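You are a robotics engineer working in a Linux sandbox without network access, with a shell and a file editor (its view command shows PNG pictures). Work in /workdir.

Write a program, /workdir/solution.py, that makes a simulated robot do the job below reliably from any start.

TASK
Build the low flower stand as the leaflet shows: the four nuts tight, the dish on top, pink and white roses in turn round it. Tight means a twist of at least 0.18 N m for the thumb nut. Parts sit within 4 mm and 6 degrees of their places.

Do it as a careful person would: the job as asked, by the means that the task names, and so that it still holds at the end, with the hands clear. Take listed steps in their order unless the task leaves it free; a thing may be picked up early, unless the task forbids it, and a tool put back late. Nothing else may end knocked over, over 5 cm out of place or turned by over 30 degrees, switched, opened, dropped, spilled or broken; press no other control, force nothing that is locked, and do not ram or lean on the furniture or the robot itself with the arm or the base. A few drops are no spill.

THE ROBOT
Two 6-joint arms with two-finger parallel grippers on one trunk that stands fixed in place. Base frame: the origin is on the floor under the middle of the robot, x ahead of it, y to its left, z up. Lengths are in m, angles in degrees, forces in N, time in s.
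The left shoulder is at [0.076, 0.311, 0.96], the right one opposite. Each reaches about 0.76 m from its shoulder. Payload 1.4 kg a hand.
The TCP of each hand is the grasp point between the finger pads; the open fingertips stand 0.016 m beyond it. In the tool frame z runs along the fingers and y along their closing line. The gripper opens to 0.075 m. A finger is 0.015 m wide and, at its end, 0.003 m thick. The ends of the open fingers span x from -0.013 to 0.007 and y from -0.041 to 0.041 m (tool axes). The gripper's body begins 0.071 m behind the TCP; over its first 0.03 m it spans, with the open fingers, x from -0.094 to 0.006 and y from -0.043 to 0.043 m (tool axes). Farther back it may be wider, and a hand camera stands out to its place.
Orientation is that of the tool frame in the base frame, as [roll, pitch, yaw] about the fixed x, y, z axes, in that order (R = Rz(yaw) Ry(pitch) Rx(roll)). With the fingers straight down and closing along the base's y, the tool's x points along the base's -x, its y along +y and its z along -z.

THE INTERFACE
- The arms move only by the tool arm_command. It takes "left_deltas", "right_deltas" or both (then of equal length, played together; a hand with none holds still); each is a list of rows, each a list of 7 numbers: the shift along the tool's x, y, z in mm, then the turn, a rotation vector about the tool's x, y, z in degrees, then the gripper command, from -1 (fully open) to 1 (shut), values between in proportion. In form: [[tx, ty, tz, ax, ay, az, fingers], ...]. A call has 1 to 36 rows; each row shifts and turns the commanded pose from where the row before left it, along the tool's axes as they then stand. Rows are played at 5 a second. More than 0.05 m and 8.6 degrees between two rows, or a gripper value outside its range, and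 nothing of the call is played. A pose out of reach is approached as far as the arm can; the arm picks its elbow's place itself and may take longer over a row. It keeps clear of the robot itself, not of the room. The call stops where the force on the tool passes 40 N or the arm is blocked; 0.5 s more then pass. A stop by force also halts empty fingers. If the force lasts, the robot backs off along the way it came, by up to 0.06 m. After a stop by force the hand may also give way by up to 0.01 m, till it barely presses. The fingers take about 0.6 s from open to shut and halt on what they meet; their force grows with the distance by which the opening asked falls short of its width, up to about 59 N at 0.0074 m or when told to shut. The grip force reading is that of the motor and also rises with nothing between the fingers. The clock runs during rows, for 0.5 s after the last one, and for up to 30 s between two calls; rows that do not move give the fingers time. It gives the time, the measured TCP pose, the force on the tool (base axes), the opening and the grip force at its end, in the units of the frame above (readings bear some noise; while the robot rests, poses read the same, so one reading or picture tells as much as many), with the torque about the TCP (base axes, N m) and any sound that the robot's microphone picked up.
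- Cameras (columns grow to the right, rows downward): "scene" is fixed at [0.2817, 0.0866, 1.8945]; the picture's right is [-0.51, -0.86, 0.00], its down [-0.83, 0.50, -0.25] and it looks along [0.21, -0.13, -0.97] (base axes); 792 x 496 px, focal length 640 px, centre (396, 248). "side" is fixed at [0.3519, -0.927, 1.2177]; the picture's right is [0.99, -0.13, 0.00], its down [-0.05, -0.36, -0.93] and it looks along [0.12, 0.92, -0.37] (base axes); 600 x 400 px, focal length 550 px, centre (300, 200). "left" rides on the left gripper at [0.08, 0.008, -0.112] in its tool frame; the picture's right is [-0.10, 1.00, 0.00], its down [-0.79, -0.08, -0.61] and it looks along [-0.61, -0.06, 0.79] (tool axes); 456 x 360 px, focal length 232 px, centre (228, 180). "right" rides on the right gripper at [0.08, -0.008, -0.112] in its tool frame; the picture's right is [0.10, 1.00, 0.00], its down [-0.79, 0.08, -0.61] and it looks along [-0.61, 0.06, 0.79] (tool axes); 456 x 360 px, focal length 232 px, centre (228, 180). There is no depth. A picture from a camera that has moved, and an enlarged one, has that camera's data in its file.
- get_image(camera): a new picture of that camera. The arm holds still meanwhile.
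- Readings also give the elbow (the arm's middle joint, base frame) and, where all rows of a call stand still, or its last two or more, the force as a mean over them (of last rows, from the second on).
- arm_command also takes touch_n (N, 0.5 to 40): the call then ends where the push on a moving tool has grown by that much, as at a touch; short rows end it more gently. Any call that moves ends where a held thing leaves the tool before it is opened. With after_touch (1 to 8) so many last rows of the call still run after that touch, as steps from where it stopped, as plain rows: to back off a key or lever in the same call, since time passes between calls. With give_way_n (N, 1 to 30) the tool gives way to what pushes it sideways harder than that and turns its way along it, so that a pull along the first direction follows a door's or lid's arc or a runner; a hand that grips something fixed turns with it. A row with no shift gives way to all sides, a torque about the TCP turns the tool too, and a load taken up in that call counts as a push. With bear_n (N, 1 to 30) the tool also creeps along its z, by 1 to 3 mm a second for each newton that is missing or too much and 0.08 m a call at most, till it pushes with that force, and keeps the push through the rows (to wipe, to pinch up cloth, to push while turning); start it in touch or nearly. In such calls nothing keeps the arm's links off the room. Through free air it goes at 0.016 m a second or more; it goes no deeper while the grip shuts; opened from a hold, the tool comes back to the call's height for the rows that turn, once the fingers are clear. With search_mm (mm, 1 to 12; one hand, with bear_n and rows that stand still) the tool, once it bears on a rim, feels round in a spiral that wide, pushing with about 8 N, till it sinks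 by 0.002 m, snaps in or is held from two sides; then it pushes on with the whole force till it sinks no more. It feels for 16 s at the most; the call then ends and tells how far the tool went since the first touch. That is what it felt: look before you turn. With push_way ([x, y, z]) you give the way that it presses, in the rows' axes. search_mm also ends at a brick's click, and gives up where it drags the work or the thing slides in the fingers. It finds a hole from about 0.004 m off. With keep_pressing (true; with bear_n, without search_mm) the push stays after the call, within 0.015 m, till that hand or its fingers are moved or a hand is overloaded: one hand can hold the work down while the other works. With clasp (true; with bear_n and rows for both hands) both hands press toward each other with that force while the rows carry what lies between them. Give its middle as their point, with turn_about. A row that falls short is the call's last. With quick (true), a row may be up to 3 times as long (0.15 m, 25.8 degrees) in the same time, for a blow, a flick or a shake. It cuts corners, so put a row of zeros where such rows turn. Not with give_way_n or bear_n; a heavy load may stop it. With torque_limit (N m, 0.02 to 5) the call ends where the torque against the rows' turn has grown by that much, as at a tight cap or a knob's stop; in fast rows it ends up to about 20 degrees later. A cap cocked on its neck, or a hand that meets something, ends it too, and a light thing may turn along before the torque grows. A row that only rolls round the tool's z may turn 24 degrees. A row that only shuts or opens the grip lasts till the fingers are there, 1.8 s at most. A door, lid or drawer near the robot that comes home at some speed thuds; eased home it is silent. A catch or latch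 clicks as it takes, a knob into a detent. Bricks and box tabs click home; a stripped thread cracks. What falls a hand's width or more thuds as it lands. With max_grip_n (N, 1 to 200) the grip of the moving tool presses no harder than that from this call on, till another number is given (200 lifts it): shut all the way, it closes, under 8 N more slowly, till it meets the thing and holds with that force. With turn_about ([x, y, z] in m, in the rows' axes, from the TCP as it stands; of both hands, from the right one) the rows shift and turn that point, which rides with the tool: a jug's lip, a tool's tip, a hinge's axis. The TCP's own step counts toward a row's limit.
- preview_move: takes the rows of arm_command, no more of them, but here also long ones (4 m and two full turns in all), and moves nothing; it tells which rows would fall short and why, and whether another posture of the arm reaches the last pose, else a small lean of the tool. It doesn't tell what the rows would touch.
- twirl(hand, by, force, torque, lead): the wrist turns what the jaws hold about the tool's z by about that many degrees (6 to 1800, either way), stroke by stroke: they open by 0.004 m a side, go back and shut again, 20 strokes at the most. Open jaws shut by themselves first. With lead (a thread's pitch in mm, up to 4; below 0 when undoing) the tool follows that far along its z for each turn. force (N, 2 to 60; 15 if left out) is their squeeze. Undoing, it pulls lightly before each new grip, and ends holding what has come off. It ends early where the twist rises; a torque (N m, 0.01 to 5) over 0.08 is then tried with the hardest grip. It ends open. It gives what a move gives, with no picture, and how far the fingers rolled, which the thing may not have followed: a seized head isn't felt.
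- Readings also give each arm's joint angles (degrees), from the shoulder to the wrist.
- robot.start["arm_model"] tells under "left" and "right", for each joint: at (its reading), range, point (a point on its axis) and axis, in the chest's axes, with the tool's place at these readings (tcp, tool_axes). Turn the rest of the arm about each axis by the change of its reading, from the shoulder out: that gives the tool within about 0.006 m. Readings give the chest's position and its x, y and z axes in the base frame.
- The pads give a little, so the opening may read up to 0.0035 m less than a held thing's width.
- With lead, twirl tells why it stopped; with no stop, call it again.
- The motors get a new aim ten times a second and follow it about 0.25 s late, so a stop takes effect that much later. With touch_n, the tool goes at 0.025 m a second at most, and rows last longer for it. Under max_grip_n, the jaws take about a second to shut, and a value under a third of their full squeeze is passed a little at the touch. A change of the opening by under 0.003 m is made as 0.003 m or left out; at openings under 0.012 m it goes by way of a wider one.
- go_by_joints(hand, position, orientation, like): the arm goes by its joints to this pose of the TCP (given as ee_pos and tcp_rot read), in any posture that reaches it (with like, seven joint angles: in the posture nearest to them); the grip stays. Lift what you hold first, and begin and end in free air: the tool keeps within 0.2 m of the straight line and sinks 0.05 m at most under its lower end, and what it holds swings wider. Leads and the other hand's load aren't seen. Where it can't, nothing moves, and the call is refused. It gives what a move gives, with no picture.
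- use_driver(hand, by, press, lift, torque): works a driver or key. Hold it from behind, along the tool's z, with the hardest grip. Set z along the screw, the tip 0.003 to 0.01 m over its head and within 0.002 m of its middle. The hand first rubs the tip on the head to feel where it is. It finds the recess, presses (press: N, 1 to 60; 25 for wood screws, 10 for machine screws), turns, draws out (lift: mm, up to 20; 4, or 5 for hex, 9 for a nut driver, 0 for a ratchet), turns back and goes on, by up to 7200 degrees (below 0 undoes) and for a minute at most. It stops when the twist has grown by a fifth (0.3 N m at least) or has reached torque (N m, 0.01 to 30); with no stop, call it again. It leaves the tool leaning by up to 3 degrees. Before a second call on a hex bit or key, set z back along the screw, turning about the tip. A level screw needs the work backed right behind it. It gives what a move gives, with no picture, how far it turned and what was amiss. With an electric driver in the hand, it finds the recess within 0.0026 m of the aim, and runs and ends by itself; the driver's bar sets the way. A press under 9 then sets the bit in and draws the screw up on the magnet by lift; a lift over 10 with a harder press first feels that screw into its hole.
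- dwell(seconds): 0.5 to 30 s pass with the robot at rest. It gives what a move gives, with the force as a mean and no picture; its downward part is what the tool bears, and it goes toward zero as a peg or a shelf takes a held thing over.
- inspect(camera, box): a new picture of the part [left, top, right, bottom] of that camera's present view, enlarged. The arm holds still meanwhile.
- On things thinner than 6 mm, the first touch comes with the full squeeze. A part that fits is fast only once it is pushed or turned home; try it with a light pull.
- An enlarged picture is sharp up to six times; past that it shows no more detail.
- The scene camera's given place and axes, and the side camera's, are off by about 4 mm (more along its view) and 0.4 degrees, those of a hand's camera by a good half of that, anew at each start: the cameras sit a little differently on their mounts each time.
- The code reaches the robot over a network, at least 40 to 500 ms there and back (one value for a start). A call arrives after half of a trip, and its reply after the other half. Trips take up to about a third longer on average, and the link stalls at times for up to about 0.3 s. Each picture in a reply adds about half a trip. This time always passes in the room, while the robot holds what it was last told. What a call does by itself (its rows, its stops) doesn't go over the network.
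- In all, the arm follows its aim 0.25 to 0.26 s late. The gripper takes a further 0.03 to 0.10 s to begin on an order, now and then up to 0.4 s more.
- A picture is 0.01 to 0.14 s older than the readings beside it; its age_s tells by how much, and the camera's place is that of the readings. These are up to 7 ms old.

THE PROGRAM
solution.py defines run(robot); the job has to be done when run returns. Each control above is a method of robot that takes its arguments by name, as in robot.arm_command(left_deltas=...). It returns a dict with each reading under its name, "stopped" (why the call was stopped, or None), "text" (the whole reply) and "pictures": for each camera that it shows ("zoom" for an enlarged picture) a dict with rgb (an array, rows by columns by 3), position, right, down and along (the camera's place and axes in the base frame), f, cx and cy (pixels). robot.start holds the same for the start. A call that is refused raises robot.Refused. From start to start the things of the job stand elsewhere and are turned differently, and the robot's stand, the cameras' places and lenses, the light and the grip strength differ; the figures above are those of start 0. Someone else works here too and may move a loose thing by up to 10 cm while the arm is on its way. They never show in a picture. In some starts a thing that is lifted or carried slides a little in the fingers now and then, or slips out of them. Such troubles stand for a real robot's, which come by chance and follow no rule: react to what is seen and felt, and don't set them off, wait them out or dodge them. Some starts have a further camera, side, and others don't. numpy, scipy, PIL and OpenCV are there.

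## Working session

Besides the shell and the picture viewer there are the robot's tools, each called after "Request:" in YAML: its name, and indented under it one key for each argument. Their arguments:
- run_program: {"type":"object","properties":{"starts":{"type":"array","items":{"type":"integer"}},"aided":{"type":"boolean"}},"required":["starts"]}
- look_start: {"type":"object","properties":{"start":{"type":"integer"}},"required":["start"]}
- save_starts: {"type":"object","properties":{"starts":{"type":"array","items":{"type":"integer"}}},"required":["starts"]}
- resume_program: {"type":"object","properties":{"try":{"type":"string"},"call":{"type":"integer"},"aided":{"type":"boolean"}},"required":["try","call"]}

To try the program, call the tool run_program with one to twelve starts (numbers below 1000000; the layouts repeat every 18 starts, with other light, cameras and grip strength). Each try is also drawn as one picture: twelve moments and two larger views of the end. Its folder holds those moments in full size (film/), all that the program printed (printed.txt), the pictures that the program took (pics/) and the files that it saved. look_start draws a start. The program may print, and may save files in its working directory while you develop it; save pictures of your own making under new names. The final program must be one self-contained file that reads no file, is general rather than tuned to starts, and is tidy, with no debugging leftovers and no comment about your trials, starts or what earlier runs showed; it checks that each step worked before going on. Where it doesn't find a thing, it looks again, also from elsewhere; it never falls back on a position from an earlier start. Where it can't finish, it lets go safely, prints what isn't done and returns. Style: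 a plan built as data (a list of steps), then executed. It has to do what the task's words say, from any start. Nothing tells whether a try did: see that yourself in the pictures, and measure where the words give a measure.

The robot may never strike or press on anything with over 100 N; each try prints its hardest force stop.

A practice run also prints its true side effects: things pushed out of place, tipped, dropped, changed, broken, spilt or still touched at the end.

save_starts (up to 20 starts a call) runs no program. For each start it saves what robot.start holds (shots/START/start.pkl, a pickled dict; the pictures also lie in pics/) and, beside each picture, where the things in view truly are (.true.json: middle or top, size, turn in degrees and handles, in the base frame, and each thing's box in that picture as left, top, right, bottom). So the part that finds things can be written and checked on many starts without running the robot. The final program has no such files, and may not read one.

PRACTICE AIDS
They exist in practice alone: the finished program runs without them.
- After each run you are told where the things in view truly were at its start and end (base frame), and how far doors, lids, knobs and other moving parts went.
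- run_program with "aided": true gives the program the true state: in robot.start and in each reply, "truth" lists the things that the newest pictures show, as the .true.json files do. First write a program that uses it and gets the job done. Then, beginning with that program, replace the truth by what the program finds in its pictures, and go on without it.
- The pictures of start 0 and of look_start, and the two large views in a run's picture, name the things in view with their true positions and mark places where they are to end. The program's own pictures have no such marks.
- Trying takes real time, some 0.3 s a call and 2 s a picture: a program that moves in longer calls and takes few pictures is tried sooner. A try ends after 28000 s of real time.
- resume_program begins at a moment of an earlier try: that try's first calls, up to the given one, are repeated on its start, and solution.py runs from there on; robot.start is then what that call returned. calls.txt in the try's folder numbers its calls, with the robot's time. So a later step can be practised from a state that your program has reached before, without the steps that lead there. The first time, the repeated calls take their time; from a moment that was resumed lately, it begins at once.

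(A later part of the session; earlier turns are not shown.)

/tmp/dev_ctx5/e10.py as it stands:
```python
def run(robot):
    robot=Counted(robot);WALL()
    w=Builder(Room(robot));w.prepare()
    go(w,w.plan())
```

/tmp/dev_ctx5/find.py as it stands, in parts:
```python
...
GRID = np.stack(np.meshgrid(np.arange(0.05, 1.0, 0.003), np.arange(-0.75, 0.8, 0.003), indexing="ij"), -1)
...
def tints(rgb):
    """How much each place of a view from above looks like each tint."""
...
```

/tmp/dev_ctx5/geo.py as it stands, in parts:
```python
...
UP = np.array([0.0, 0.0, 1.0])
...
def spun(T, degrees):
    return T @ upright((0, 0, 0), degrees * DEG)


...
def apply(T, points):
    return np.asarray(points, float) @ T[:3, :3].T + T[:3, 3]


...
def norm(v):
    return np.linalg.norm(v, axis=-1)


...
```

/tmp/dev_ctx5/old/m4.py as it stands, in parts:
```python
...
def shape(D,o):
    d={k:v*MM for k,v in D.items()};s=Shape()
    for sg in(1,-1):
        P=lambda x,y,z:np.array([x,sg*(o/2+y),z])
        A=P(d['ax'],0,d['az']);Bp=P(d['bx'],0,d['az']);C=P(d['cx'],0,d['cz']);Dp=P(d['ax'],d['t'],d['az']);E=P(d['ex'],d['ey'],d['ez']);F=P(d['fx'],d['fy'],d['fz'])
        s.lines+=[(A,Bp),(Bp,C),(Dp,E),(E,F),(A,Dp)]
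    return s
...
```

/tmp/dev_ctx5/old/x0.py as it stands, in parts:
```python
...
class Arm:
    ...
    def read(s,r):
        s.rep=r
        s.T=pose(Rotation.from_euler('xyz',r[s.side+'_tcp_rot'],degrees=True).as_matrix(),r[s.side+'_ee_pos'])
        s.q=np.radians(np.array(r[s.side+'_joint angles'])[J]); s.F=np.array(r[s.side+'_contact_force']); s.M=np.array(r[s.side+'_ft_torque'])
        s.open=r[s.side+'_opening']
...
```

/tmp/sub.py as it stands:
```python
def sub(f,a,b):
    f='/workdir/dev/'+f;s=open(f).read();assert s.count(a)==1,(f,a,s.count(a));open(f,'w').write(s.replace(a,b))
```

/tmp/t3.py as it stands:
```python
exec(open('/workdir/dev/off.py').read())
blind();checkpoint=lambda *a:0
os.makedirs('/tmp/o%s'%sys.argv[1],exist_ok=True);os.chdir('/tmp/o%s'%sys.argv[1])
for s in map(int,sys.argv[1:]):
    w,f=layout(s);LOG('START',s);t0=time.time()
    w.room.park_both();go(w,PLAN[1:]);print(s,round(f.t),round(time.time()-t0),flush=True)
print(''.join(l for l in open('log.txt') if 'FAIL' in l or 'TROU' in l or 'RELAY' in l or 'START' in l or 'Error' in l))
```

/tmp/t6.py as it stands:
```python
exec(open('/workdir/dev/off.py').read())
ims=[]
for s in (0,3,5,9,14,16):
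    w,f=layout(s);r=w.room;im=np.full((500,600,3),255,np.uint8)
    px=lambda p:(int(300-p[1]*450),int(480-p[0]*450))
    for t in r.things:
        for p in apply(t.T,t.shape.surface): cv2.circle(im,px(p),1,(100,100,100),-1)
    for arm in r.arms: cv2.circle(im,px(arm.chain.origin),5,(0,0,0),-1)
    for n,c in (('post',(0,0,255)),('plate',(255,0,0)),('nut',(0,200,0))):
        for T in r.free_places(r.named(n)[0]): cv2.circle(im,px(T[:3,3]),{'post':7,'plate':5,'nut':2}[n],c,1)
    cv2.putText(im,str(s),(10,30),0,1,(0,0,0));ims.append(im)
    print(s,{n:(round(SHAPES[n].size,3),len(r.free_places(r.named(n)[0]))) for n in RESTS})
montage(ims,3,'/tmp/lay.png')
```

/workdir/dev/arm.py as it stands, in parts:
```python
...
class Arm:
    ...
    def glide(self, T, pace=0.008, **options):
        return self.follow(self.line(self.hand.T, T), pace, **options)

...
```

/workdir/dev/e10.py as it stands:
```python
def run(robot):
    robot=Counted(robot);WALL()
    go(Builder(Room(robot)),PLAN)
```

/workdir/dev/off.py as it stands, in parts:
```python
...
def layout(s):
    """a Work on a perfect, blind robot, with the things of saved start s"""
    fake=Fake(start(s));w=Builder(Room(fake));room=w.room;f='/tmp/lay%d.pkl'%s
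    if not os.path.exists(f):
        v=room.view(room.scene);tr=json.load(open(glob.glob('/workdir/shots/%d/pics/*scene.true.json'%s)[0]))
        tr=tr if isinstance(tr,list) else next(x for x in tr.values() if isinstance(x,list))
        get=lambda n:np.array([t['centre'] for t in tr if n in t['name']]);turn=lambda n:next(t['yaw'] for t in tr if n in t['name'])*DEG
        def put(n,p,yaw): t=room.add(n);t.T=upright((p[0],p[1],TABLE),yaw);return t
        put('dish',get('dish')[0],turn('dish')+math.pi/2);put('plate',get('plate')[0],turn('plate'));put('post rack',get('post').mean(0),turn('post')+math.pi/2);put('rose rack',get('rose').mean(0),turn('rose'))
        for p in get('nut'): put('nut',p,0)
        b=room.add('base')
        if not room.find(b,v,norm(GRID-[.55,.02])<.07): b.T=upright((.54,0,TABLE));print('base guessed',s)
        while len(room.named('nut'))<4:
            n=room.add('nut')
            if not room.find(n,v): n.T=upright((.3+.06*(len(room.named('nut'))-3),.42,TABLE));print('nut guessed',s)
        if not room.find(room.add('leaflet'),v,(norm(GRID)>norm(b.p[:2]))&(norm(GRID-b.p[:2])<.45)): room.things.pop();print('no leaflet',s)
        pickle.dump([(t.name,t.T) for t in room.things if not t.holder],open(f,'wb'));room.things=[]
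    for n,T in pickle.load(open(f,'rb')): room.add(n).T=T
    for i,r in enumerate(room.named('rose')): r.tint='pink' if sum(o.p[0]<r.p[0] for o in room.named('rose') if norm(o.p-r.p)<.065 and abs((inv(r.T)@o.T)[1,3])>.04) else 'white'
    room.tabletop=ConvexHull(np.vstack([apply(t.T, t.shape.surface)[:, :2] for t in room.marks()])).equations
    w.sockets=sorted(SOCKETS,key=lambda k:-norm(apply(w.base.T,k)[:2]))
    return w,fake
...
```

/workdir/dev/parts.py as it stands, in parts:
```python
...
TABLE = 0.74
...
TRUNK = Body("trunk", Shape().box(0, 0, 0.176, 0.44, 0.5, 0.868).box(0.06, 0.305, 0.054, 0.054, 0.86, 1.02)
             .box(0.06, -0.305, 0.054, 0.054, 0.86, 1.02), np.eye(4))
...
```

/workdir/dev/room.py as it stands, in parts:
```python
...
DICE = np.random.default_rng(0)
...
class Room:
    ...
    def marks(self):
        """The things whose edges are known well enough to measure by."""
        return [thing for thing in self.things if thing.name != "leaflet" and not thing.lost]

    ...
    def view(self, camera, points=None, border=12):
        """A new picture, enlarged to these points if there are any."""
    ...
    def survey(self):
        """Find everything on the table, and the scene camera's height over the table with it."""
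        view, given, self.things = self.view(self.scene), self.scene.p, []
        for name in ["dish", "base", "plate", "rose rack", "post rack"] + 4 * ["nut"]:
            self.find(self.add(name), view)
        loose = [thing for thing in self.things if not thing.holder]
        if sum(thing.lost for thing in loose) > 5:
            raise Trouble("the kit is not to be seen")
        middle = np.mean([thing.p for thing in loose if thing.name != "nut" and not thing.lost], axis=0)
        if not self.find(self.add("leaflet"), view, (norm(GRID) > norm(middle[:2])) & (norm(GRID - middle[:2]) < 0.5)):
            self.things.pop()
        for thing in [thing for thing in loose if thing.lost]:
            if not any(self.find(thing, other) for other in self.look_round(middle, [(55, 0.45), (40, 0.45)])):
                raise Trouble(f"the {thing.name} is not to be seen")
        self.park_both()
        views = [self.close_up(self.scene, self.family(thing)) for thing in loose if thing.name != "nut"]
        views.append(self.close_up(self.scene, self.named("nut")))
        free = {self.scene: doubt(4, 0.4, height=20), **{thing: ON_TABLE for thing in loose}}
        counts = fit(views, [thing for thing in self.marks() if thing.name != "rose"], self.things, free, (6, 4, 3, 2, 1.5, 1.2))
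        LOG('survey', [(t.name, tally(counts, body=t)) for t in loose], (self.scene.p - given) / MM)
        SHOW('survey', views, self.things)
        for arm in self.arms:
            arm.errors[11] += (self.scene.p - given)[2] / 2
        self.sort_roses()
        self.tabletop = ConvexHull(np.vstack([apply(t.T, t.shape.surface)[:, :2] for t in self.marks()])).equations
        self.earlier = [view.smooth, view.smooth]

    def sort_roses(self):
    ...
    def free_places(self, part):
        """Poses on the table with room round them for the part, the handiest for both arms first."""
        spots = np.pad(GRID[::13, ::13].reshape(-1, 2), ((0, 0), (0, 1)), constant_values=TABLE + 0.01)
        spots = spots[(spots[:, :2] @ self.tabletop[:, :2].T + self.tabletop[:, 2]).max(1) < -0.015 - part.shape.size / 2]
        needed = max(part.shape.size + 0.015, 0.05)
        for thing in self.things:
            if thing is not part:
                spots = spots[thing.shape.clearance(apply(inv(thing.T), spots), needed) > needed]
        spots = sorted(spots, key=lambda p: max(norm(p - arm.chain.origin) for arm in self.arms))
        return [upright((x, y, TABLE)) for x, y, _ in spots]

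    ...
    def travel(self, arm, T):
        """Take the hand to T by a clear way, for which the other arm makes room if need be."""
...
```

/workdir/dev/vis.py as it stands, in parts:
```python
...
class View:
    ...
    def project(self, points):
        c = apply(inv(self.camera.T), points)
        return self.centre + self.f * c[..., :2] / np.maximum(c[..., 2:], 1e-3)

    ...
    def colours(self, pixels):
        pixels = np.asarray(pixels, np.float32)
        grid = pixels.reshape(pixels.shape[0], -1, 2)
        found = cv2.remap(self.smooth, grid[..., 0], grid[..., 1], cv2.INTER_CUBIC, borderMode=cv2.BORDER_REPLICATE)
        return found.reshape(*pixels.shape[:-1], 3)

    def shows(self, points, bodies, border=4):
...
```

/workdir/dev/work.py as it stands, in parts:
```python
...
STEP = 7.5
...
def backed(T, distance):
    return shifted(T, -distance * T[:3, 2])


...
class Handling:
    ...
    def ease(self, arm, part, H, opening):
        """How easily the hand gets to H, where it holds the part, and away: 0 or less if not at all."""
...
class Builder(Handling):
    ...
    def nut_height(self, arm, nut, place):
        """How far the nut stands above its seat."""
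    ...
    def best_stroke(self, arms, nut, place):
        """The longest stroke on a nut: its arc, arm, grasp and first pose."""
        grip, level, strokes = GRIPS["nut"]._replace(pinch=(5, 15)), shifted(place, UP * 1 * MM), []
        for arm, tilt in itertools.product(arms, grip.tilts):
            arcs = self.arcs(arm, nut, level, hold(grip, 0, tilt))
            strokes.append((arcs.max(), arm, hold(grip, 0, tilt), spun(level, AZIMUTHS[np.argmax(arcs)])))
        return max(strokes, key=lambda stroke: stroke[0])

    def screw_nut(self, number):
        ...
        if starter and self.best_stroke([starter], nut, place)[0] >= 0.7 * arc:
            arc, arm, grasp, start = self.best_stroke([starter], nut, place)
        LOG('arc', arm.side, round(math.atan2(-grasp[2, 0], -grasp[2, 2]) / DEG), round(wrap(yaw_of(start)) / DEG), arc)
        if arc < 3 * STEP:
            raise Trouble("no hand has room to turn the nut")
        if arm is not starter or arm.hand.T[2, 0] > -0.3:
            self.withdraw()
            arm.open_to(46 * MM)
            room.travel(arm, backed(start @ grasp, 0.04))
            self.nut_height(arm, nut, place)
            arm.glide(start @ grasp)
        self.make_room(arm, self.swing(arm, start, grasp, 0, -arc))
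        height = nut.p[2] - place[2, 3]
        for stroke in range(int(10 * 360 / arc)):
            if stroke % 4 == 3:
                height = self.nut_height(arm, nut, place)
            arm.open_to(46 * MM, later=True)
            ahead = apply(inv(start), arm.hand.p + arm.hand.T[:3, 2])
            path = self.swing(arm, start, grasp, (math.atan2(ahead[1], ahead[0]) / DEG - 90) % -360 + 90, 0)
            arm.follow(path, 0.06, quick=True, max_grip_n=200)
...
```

View /tmp/lay.png

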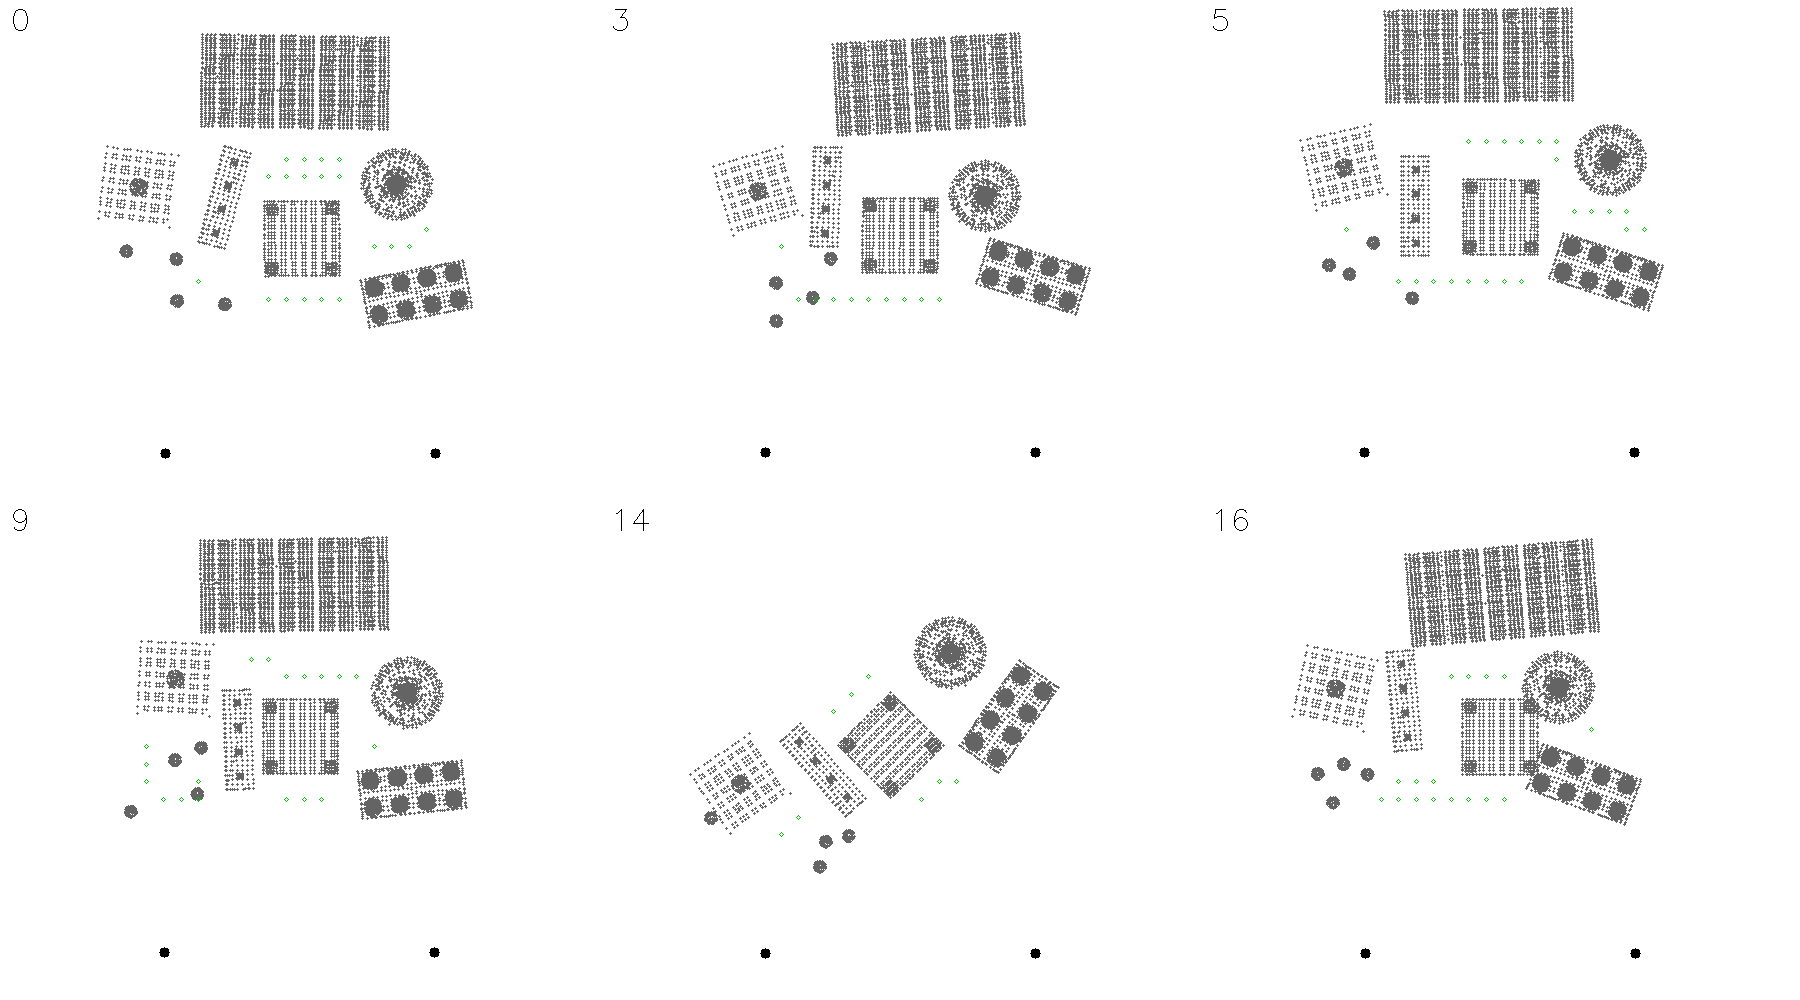

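View /tmp/m.png

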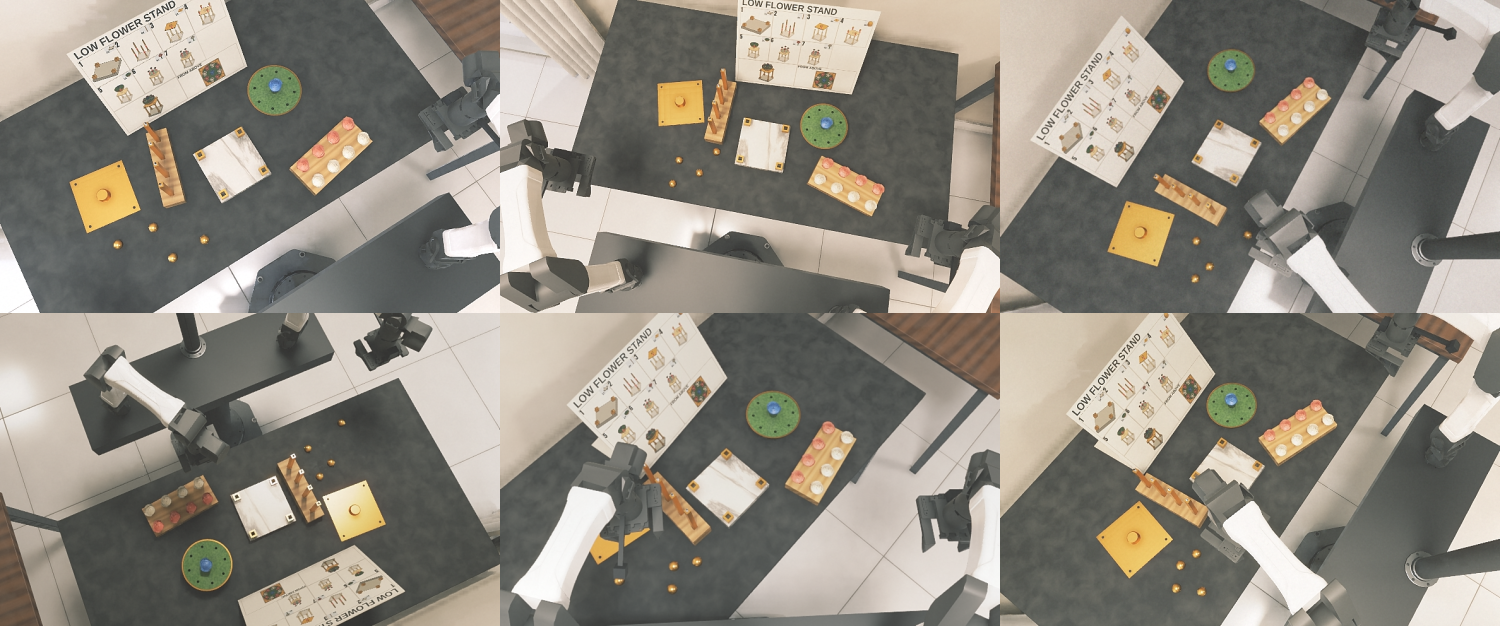

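```bash
cd /workdir; export OMP_NUM_THREADS=1; cat > /tmp/ed2.py <<'EOF'
exec(open('/tmp/sub.py').read())
sub('room.py','''        self.tabletop = ConvexHull(np.vstack([apply(t.T, t.shape.surface)[:, :2] for t in self.marks()])).equations
        self.earlier = [view.smooth, view.smooth]
''','''        self.map_table(view)
        self.earlier = [view.smooth, view.smooth]

    def map_table(self, view):
        """List points on the tabletop, each with its distance from the edge: what shows dark or lies among the things."""
        points = np.dstack([GRID, np.full(GRID.shape[:2], TABLE)])
        dark, cells = tints(view.colours(view.project(points)))["dark"][::4, ::4] > 0.5, points[::4, ::4].reshape(-1, 3)
        rim = ConvexHull(np.vstack([apply(thing.T, thing.shape.surface)[:, :2] for thing in self.marks()])).equations
        top = dark.ravel() & view.shows(cells, [TRUNK]) & (norm(cells[:, :2]) > 0.32)
        top |= (cells[:, :2] @ rim[:, :2].T + rim[:, 2]).max(1) < 0
        depths = math.dist(*cells[:2]) * cv2.distanceTransform(top.reshape(dark.shape).astype(np.uint8), cv2.DIST_L2, 5)
        self.tabletop = cells.reshape(*dark.shape, 3)[::3, ::3], depths[::3, ::3]
''')
sub('room.py','''        spots = np.pad(GRID[::13, ::13].reshape(-1, 2), ((0, 0), (0, 1)), constant_values=TABLE + 0.01)
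        spots = spots[(spots[:, :2] @ self.tabletop[:, :2].T + self.tabletop[:, 2]).max(1) < -0.015 - part.shape.size / 2]
        needed = max(part.shape.size + 0.015, 0.05)
''','''        cells, depths = self.tabletop
        needed = max(part.shape.size + 0.005, 0.05)
        spots = cells[depths > needed] + 0.01 * UP
''')
sub('room.py','''        spots = sorted(spots, key=lambda p: max(norm(p - arm.chain.origin) for arm in self.arms))
''','''        spots = sorted(spots, key=lambda p: sum(max(norm(p - arm.chain.origin), 0.5) ** 2 for arm in self.arms))
''')
sub('off.py',"room.tabletop=ConvexHull(np.vstack([apply(t.T, t.shape.surface)[:, :2] for t in room.marks()])).equations","room.map_table(room.view(room.scene))")
EOF
python /tmp/ed2.py; ./mk.sh work.py e10.py; python - <<'EOF'
import pickle,numpy as np
L=pickle.load(open('/tmp/lay16.pkl','rb'))
for n,T in L:
    if n=='base': T[1,3]+=.055
pickle.dump(L,open('/tmp/lay16.pkl','wb'))
EOF
python /tmp/t6.py
```

```text
0 {'post': (np.float64(0.092), 75), 'plate': (np.float64(0.114), 70), 'nut': (np.float64(0.017), 218), 'dish': (np.float64(0.079), 107), 'rose': (np.float64(0.03), 212)}
3 {'post': (np.float64(0.092), 135), 'plate': (np.float64(0.114), 89), 'nut': (np.float64(0.017), 273), 'dish': (np.float64(0.079), 158), 'rose': (np.float64(0.03), 269)}
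5 {'post': (np.float64(0.092), 55), 'plate': (np.float64(0.114), 49), 'nut': (np.float64(0.017), 190), 'dish': (np.float64(0.079), 87), 'rose': (np.float64(0.03), 187)}
9 {'post': (np.float64(0.092), 104), 'plate': (np.float64(0.114), 78), 'nut': (np.float64(0.017), 226), 'dish': (np.float64(0.079), 130), 'rose': (np.float64(0.03), 220)}
14 {'post': (np.float64(0.092), 32), 'plate': (np.float64(0.114), 18), 'nut': (np.float64(0.017), 101), 'dish': (np.float64(0.079), 43), 'rose': (np.float64(0.03), 101)}
16 {'post': (np.float64(0.092), 75), 'plate': (np.float64(0.114), 75), 'nut': (np.float64(0.017), 178), 'dish': (np.float64(0.079), 92), 'rose': (np.float64(0.03), 178)}
```

View /tmp/lay.png

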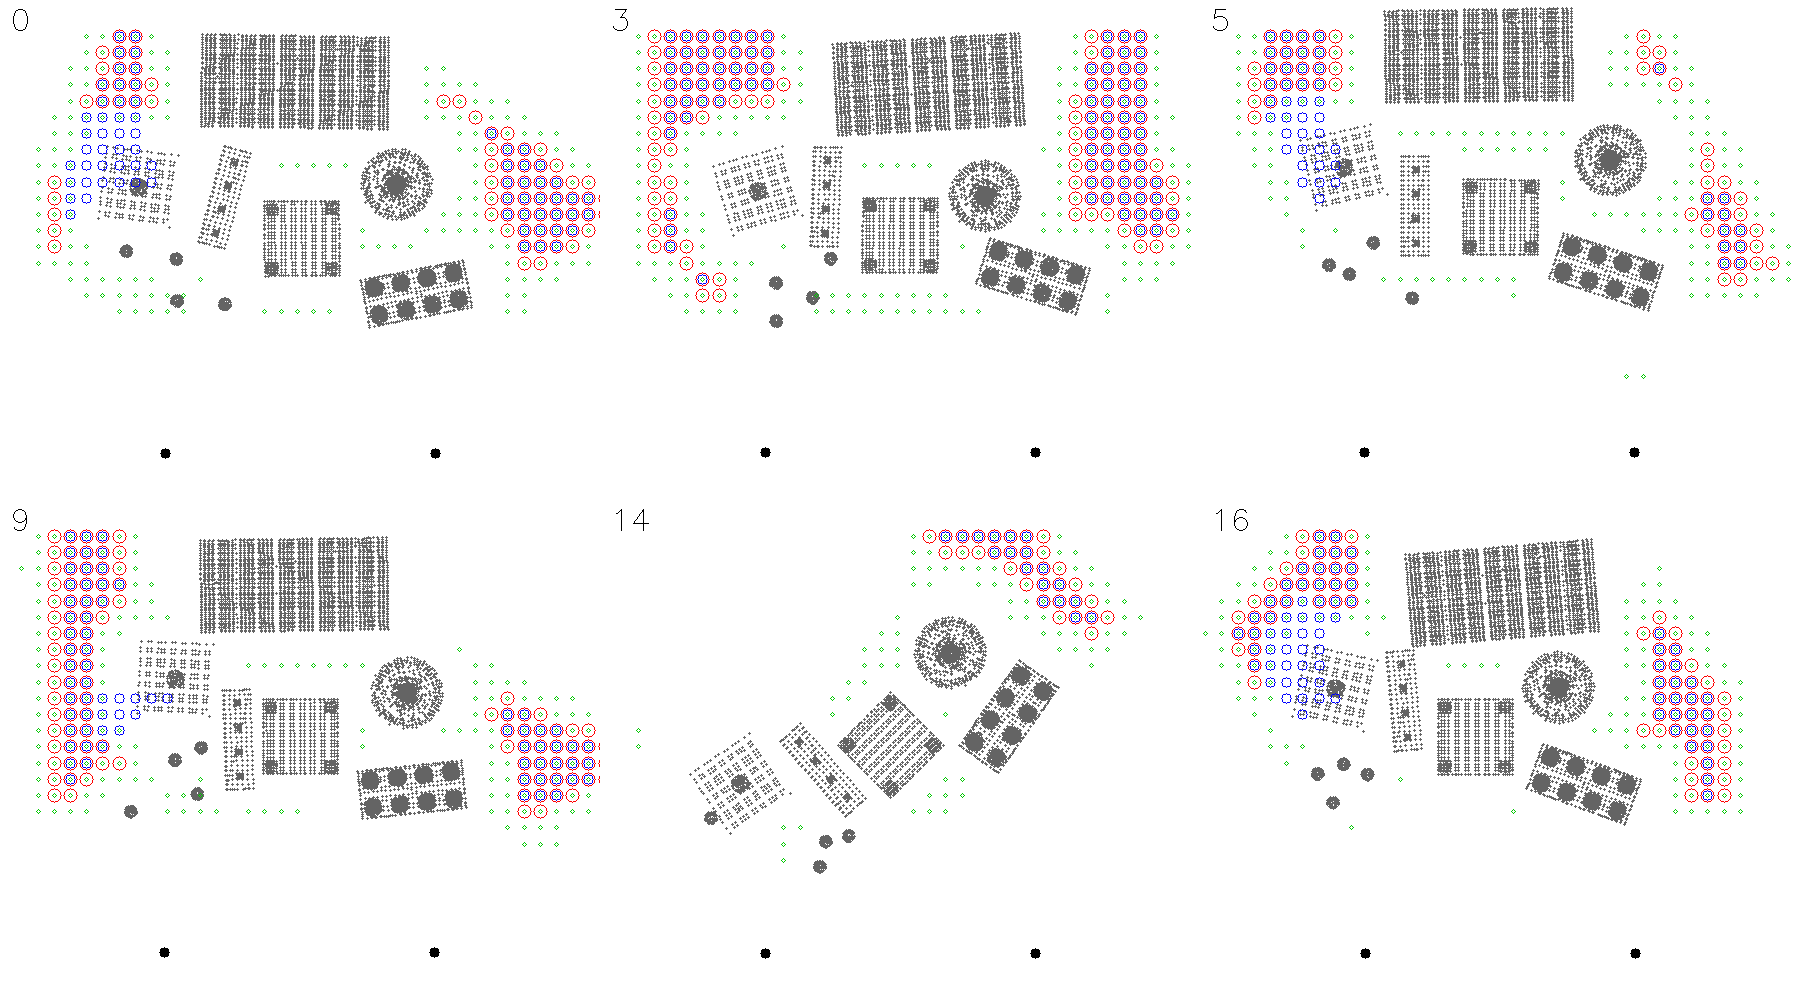

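```bash
cd /workdir; export OMP_NUM_THREADS=1; cat > /tmp/ed3.py <<'EOF'
exec(open('/tmp/sub.py').read())
sub('room.py','''        top = dark.ravel() & view.shows(cells, [TRUNK]) & (norm(cells[:, :2]) > 0.32)
        top |= (cells[:, :2] @ rim[:, :2].T + rim[:, 2]).max(1) < 0
        depths = math.dist(*cells[:2]) * cv2.distanceTransform(top.reshape(dark.shape).astype(np.uint8), cv2.DIST_L2, 5)
''','''        among = ((cells[:, :2] @ rim[:, :2].T + rim[:, 2]).max(1) < 0).reshape(dark.shape)
        dark &= (view.shows(cells, [TRUNK]) & (norm(cells[:, :2]) > 0.32)).reshape(dark.shape)
        areas = cv2.connectedComponents((dark | among).astype(np.uint8), connectivity=4)[1]
        depths = math.dist(*cells[:2]) * cv2.distanceTransform((areas == areas[among][0]).astype(np.uint8), cv2.DIST_L2, 5)
''')
sub('work.py','[:24:2]','[:60:2]')
EOF
python /tmp/ed3.py; ./mk.sh work.py e10.py; (timeout 560 python /tmp/t3.py 5 0 > /tmp/a.txt 2>&1 &) ; timeout 560 python /tmp/t3.py 16 3 2>&1 | uniq | tail -30; sleep 5; uniq /tmp/a.txt | tail -30
```

```text
16 1783 59
3 1783 121
[0 0] START 16
[0 0] START 3

Trouble: the right arm does not reach there
FAILED nut 4
5 1188 36
0 1722 122
[0 0] START 5
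[0 0] RELAY nut [ 0.41 -0.03  0.74] 0
[0 0] TROUBLE the right arm does not reach there 
[0 0] FAILED nut 4
[0 0] START 0
```

```bash
cd /workdir; export OMP_NUM_THREADS=1; grep -n "FAILED" -B60 /tmp/o5/log.txt | grep -v "settle\|hover\|  twist\|back\|stroke" | cut -c1-200 | tail -40; grep -c "route low" /tmp/o5/log.txt /tmp/o16/log.txt; grep "route low\|fetch" /tmp/o16/log.txt | head -30 | cut -c1-220
```

```text
341-[0 0] DONE nut 3 0
342-[0 0] fetch nut left 0.55 [0.53 0.28 0.74] 50
343-[0 0] route left 0.08 0 [30. 30.]
348-[0 0] shut 0.0245 0 [-0.  0.  0.  0.  0. -0.]
349-[0 0] lifted 0.0245 0
350-[0 0] route right 0 0 [30. 30.]
351-[0 0] route left 0.12 0.04 [30. 15.]
352-[0 0] watch -0.37 1.89
353-[0 0] route right 0 0 [30. 30.]
354-[0 0] route right 0 0 [30. 30.]
358-[0 0] sunk [ 0.    0.   -0.75  0.    0.   -0.  ]
359-[0 0] arc right 45 97 142.5
360-[0 0] route left 0 0 [30. 30.]
361-[0 0] route right 0 0 [30. 30.]
362-[0 0] TROUBLE the right arm does not reach there 
363-[0 0] arc right 45 97 142.5
364-[0 0] TROUBLE the right arm does not reach there 
365-[0 0] arc right 45 97 142.5
366-[0 0] TROUBLE the right arm does not reach there 
367-[0 0] arc right 45 97 142.5
368-[0 0] TROUBLE the right arm does not reach there 
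369-[0 0] arc right 45 97 142.5
370-[0 0] TROUBLE the right arm does not reach there 
371-[0 0] arc right 45 97 142.5
372-[0 0] TROUBLE the right arm does not reach there 
373:[0 0] FAILED nut 4
/tmp/o5/log.txt:4
/tmp/o16/log.txt:4
[0 0] fetch post left 1.11 [0.54 0.21 0.75] 61
[0 0] fetch post left 1.09 [0.59 0.21 0.75] 61
[0 0] fetch post left 1.12 [0.65 0.22 0.75] 61
[0 0] fetch post left 1.1 [0.7  0.22 0.75] 61
[0 0] fetch plate left 1.07 [0.65 0.37 0.74] 35
[0 0] fetch nut left 0.55 [0.39 0.37 0.74] 50
[0 0] route low left [[0.39, 0.37, 0.79], [0.43, 0.35, 0.83], [0.52, 0.3, 0.83], [0.57, 0.25, 0.83], [0.57, 0.25, 0.94], [0.59, 0.2, 0.97]]
[0 0] fetch nut left 0.34 [0.46 0.29 0.74] 50
[0 0] fetch nut left 1.0 [0.46 0.41 0.74] 30
[0 0] route low left [[0.46, 0.41, 0.8], [0.47, 0.38, 0.84], [0.5, 0.29, 0.84], [0.5, 0.25, 0.87], [0.5, 0.25, 0.98], [0.49, 0.18, 0.97]]
[0 0] fetch nut left 0.78 [0.48 0.35 0.74] 40
[0 0] fetch dish right 1.04 [ 0.65 -0.13  0.74] 55
[0 0] fetch rose left 0.8 [ 0.49 -0.11  0.75] 60
[0 0] fetch rose right 0.88 [ 0.43 -0.28  0.75] 60
[0 0] fetch rose right 1.02 [ 0.45 -0.22  0.75] 45
[0 0] fetch rose right 0.93 [ 0.47 -0.17  0.75] 55
[0 0] fetch rose left 0.82 [ 0.44 -0.09  0.75] 40
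[0 0] fetch rose right 0.72 [ 0.38 -0.26  0.75] 50
[0 0] fetch rose left 0.81 [ 0.42 -0.15  0.75] 45
[0 0] fetch rose right 0.5 [ 0.4  -0.2   0.75] 60
[0 0] fetch post left 1.1 [0.55 0.17 0.75] 61
[0 0] fetch post left 1.07 [0.6  0.17 0.75] 61
[0 0] fetch post left 1.11 [0.66 0.16 0.75] 61
[0 0] fetch post left 1.09 [0.71 0.16 0.75] 61
[0 0] fetch plate left 1.06 [0.64 0.32 0.74] 38
[0 0] fetch nut left 0.46 [0.35 0.28 0.74] 50
[0 0] fetch nut right 0.5 [0.41 0.19 0.74] 50
[0 0] fetch nut left 0.91 [0.44 0.28 0.74] 35
[0 0] route low left [[0.44, 0.28, 0.8], [0.45, 0.26, 0.84], [0.49, 0.19, 0.84], [0.49, 0.19, 0.91], [0.49, 0.18, 0.97], [0.49, 0.12, 0.97]]
[0 0] fetch nut left 0.63 [0.49 0.15 0.74] 50
```

```bash
cd /workdir; export OMP_NUM_THREADS=1; cat > /tmp/ed4.py <<'EOF'
exec(open('/tmp/sub.py').read())
sub('work.py','''            room.travel(arm, backed(start @ grasp, 0.04))
            self.nut_height(arm, nut, place)
            arm.glide(start @ grasp)
''','''            entry = max((spun(start, -turn) @ grasp for turn in np.arange(0, arc, STEP)), key=lambda H: self.ease(arm, nut, H, 46))
            room.travel(arm, backed(entry, 0.04))
            self.nut_height(arm, nut, place)
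            arm.glide(entry)
''')
sub('work.py',"return max(strokes, key=lambda stroke: stroke[0])","return max(strokes, key=lambda stroke: stroke[0] * DICE.uniform(1 - self.whim, 1))")
EOF
python /tmp/ed4.py; ./mk.sh work.py e10.py; (timeout 570 python /tmp/t3.py 5 9 14 1 2 > /tmp/a.txt 2>&1 &) ; timeout 570 python /tmp/t3.py 6 7 8 10 11 2>&1 | uniq | tail -30; sleep 5; uniq /tmp/a.txt | tail -30
```

```text
6 1797 100
7 1794 118
8 1738 118
10 1789 95
11 1846 94
[0 0] START 6
[0 0] START 7
[0 0] START 8
[0 0] START 10
[0 0] START 11

5 1901 113
9 1750 114
14 1745 135
1 1825 115
```

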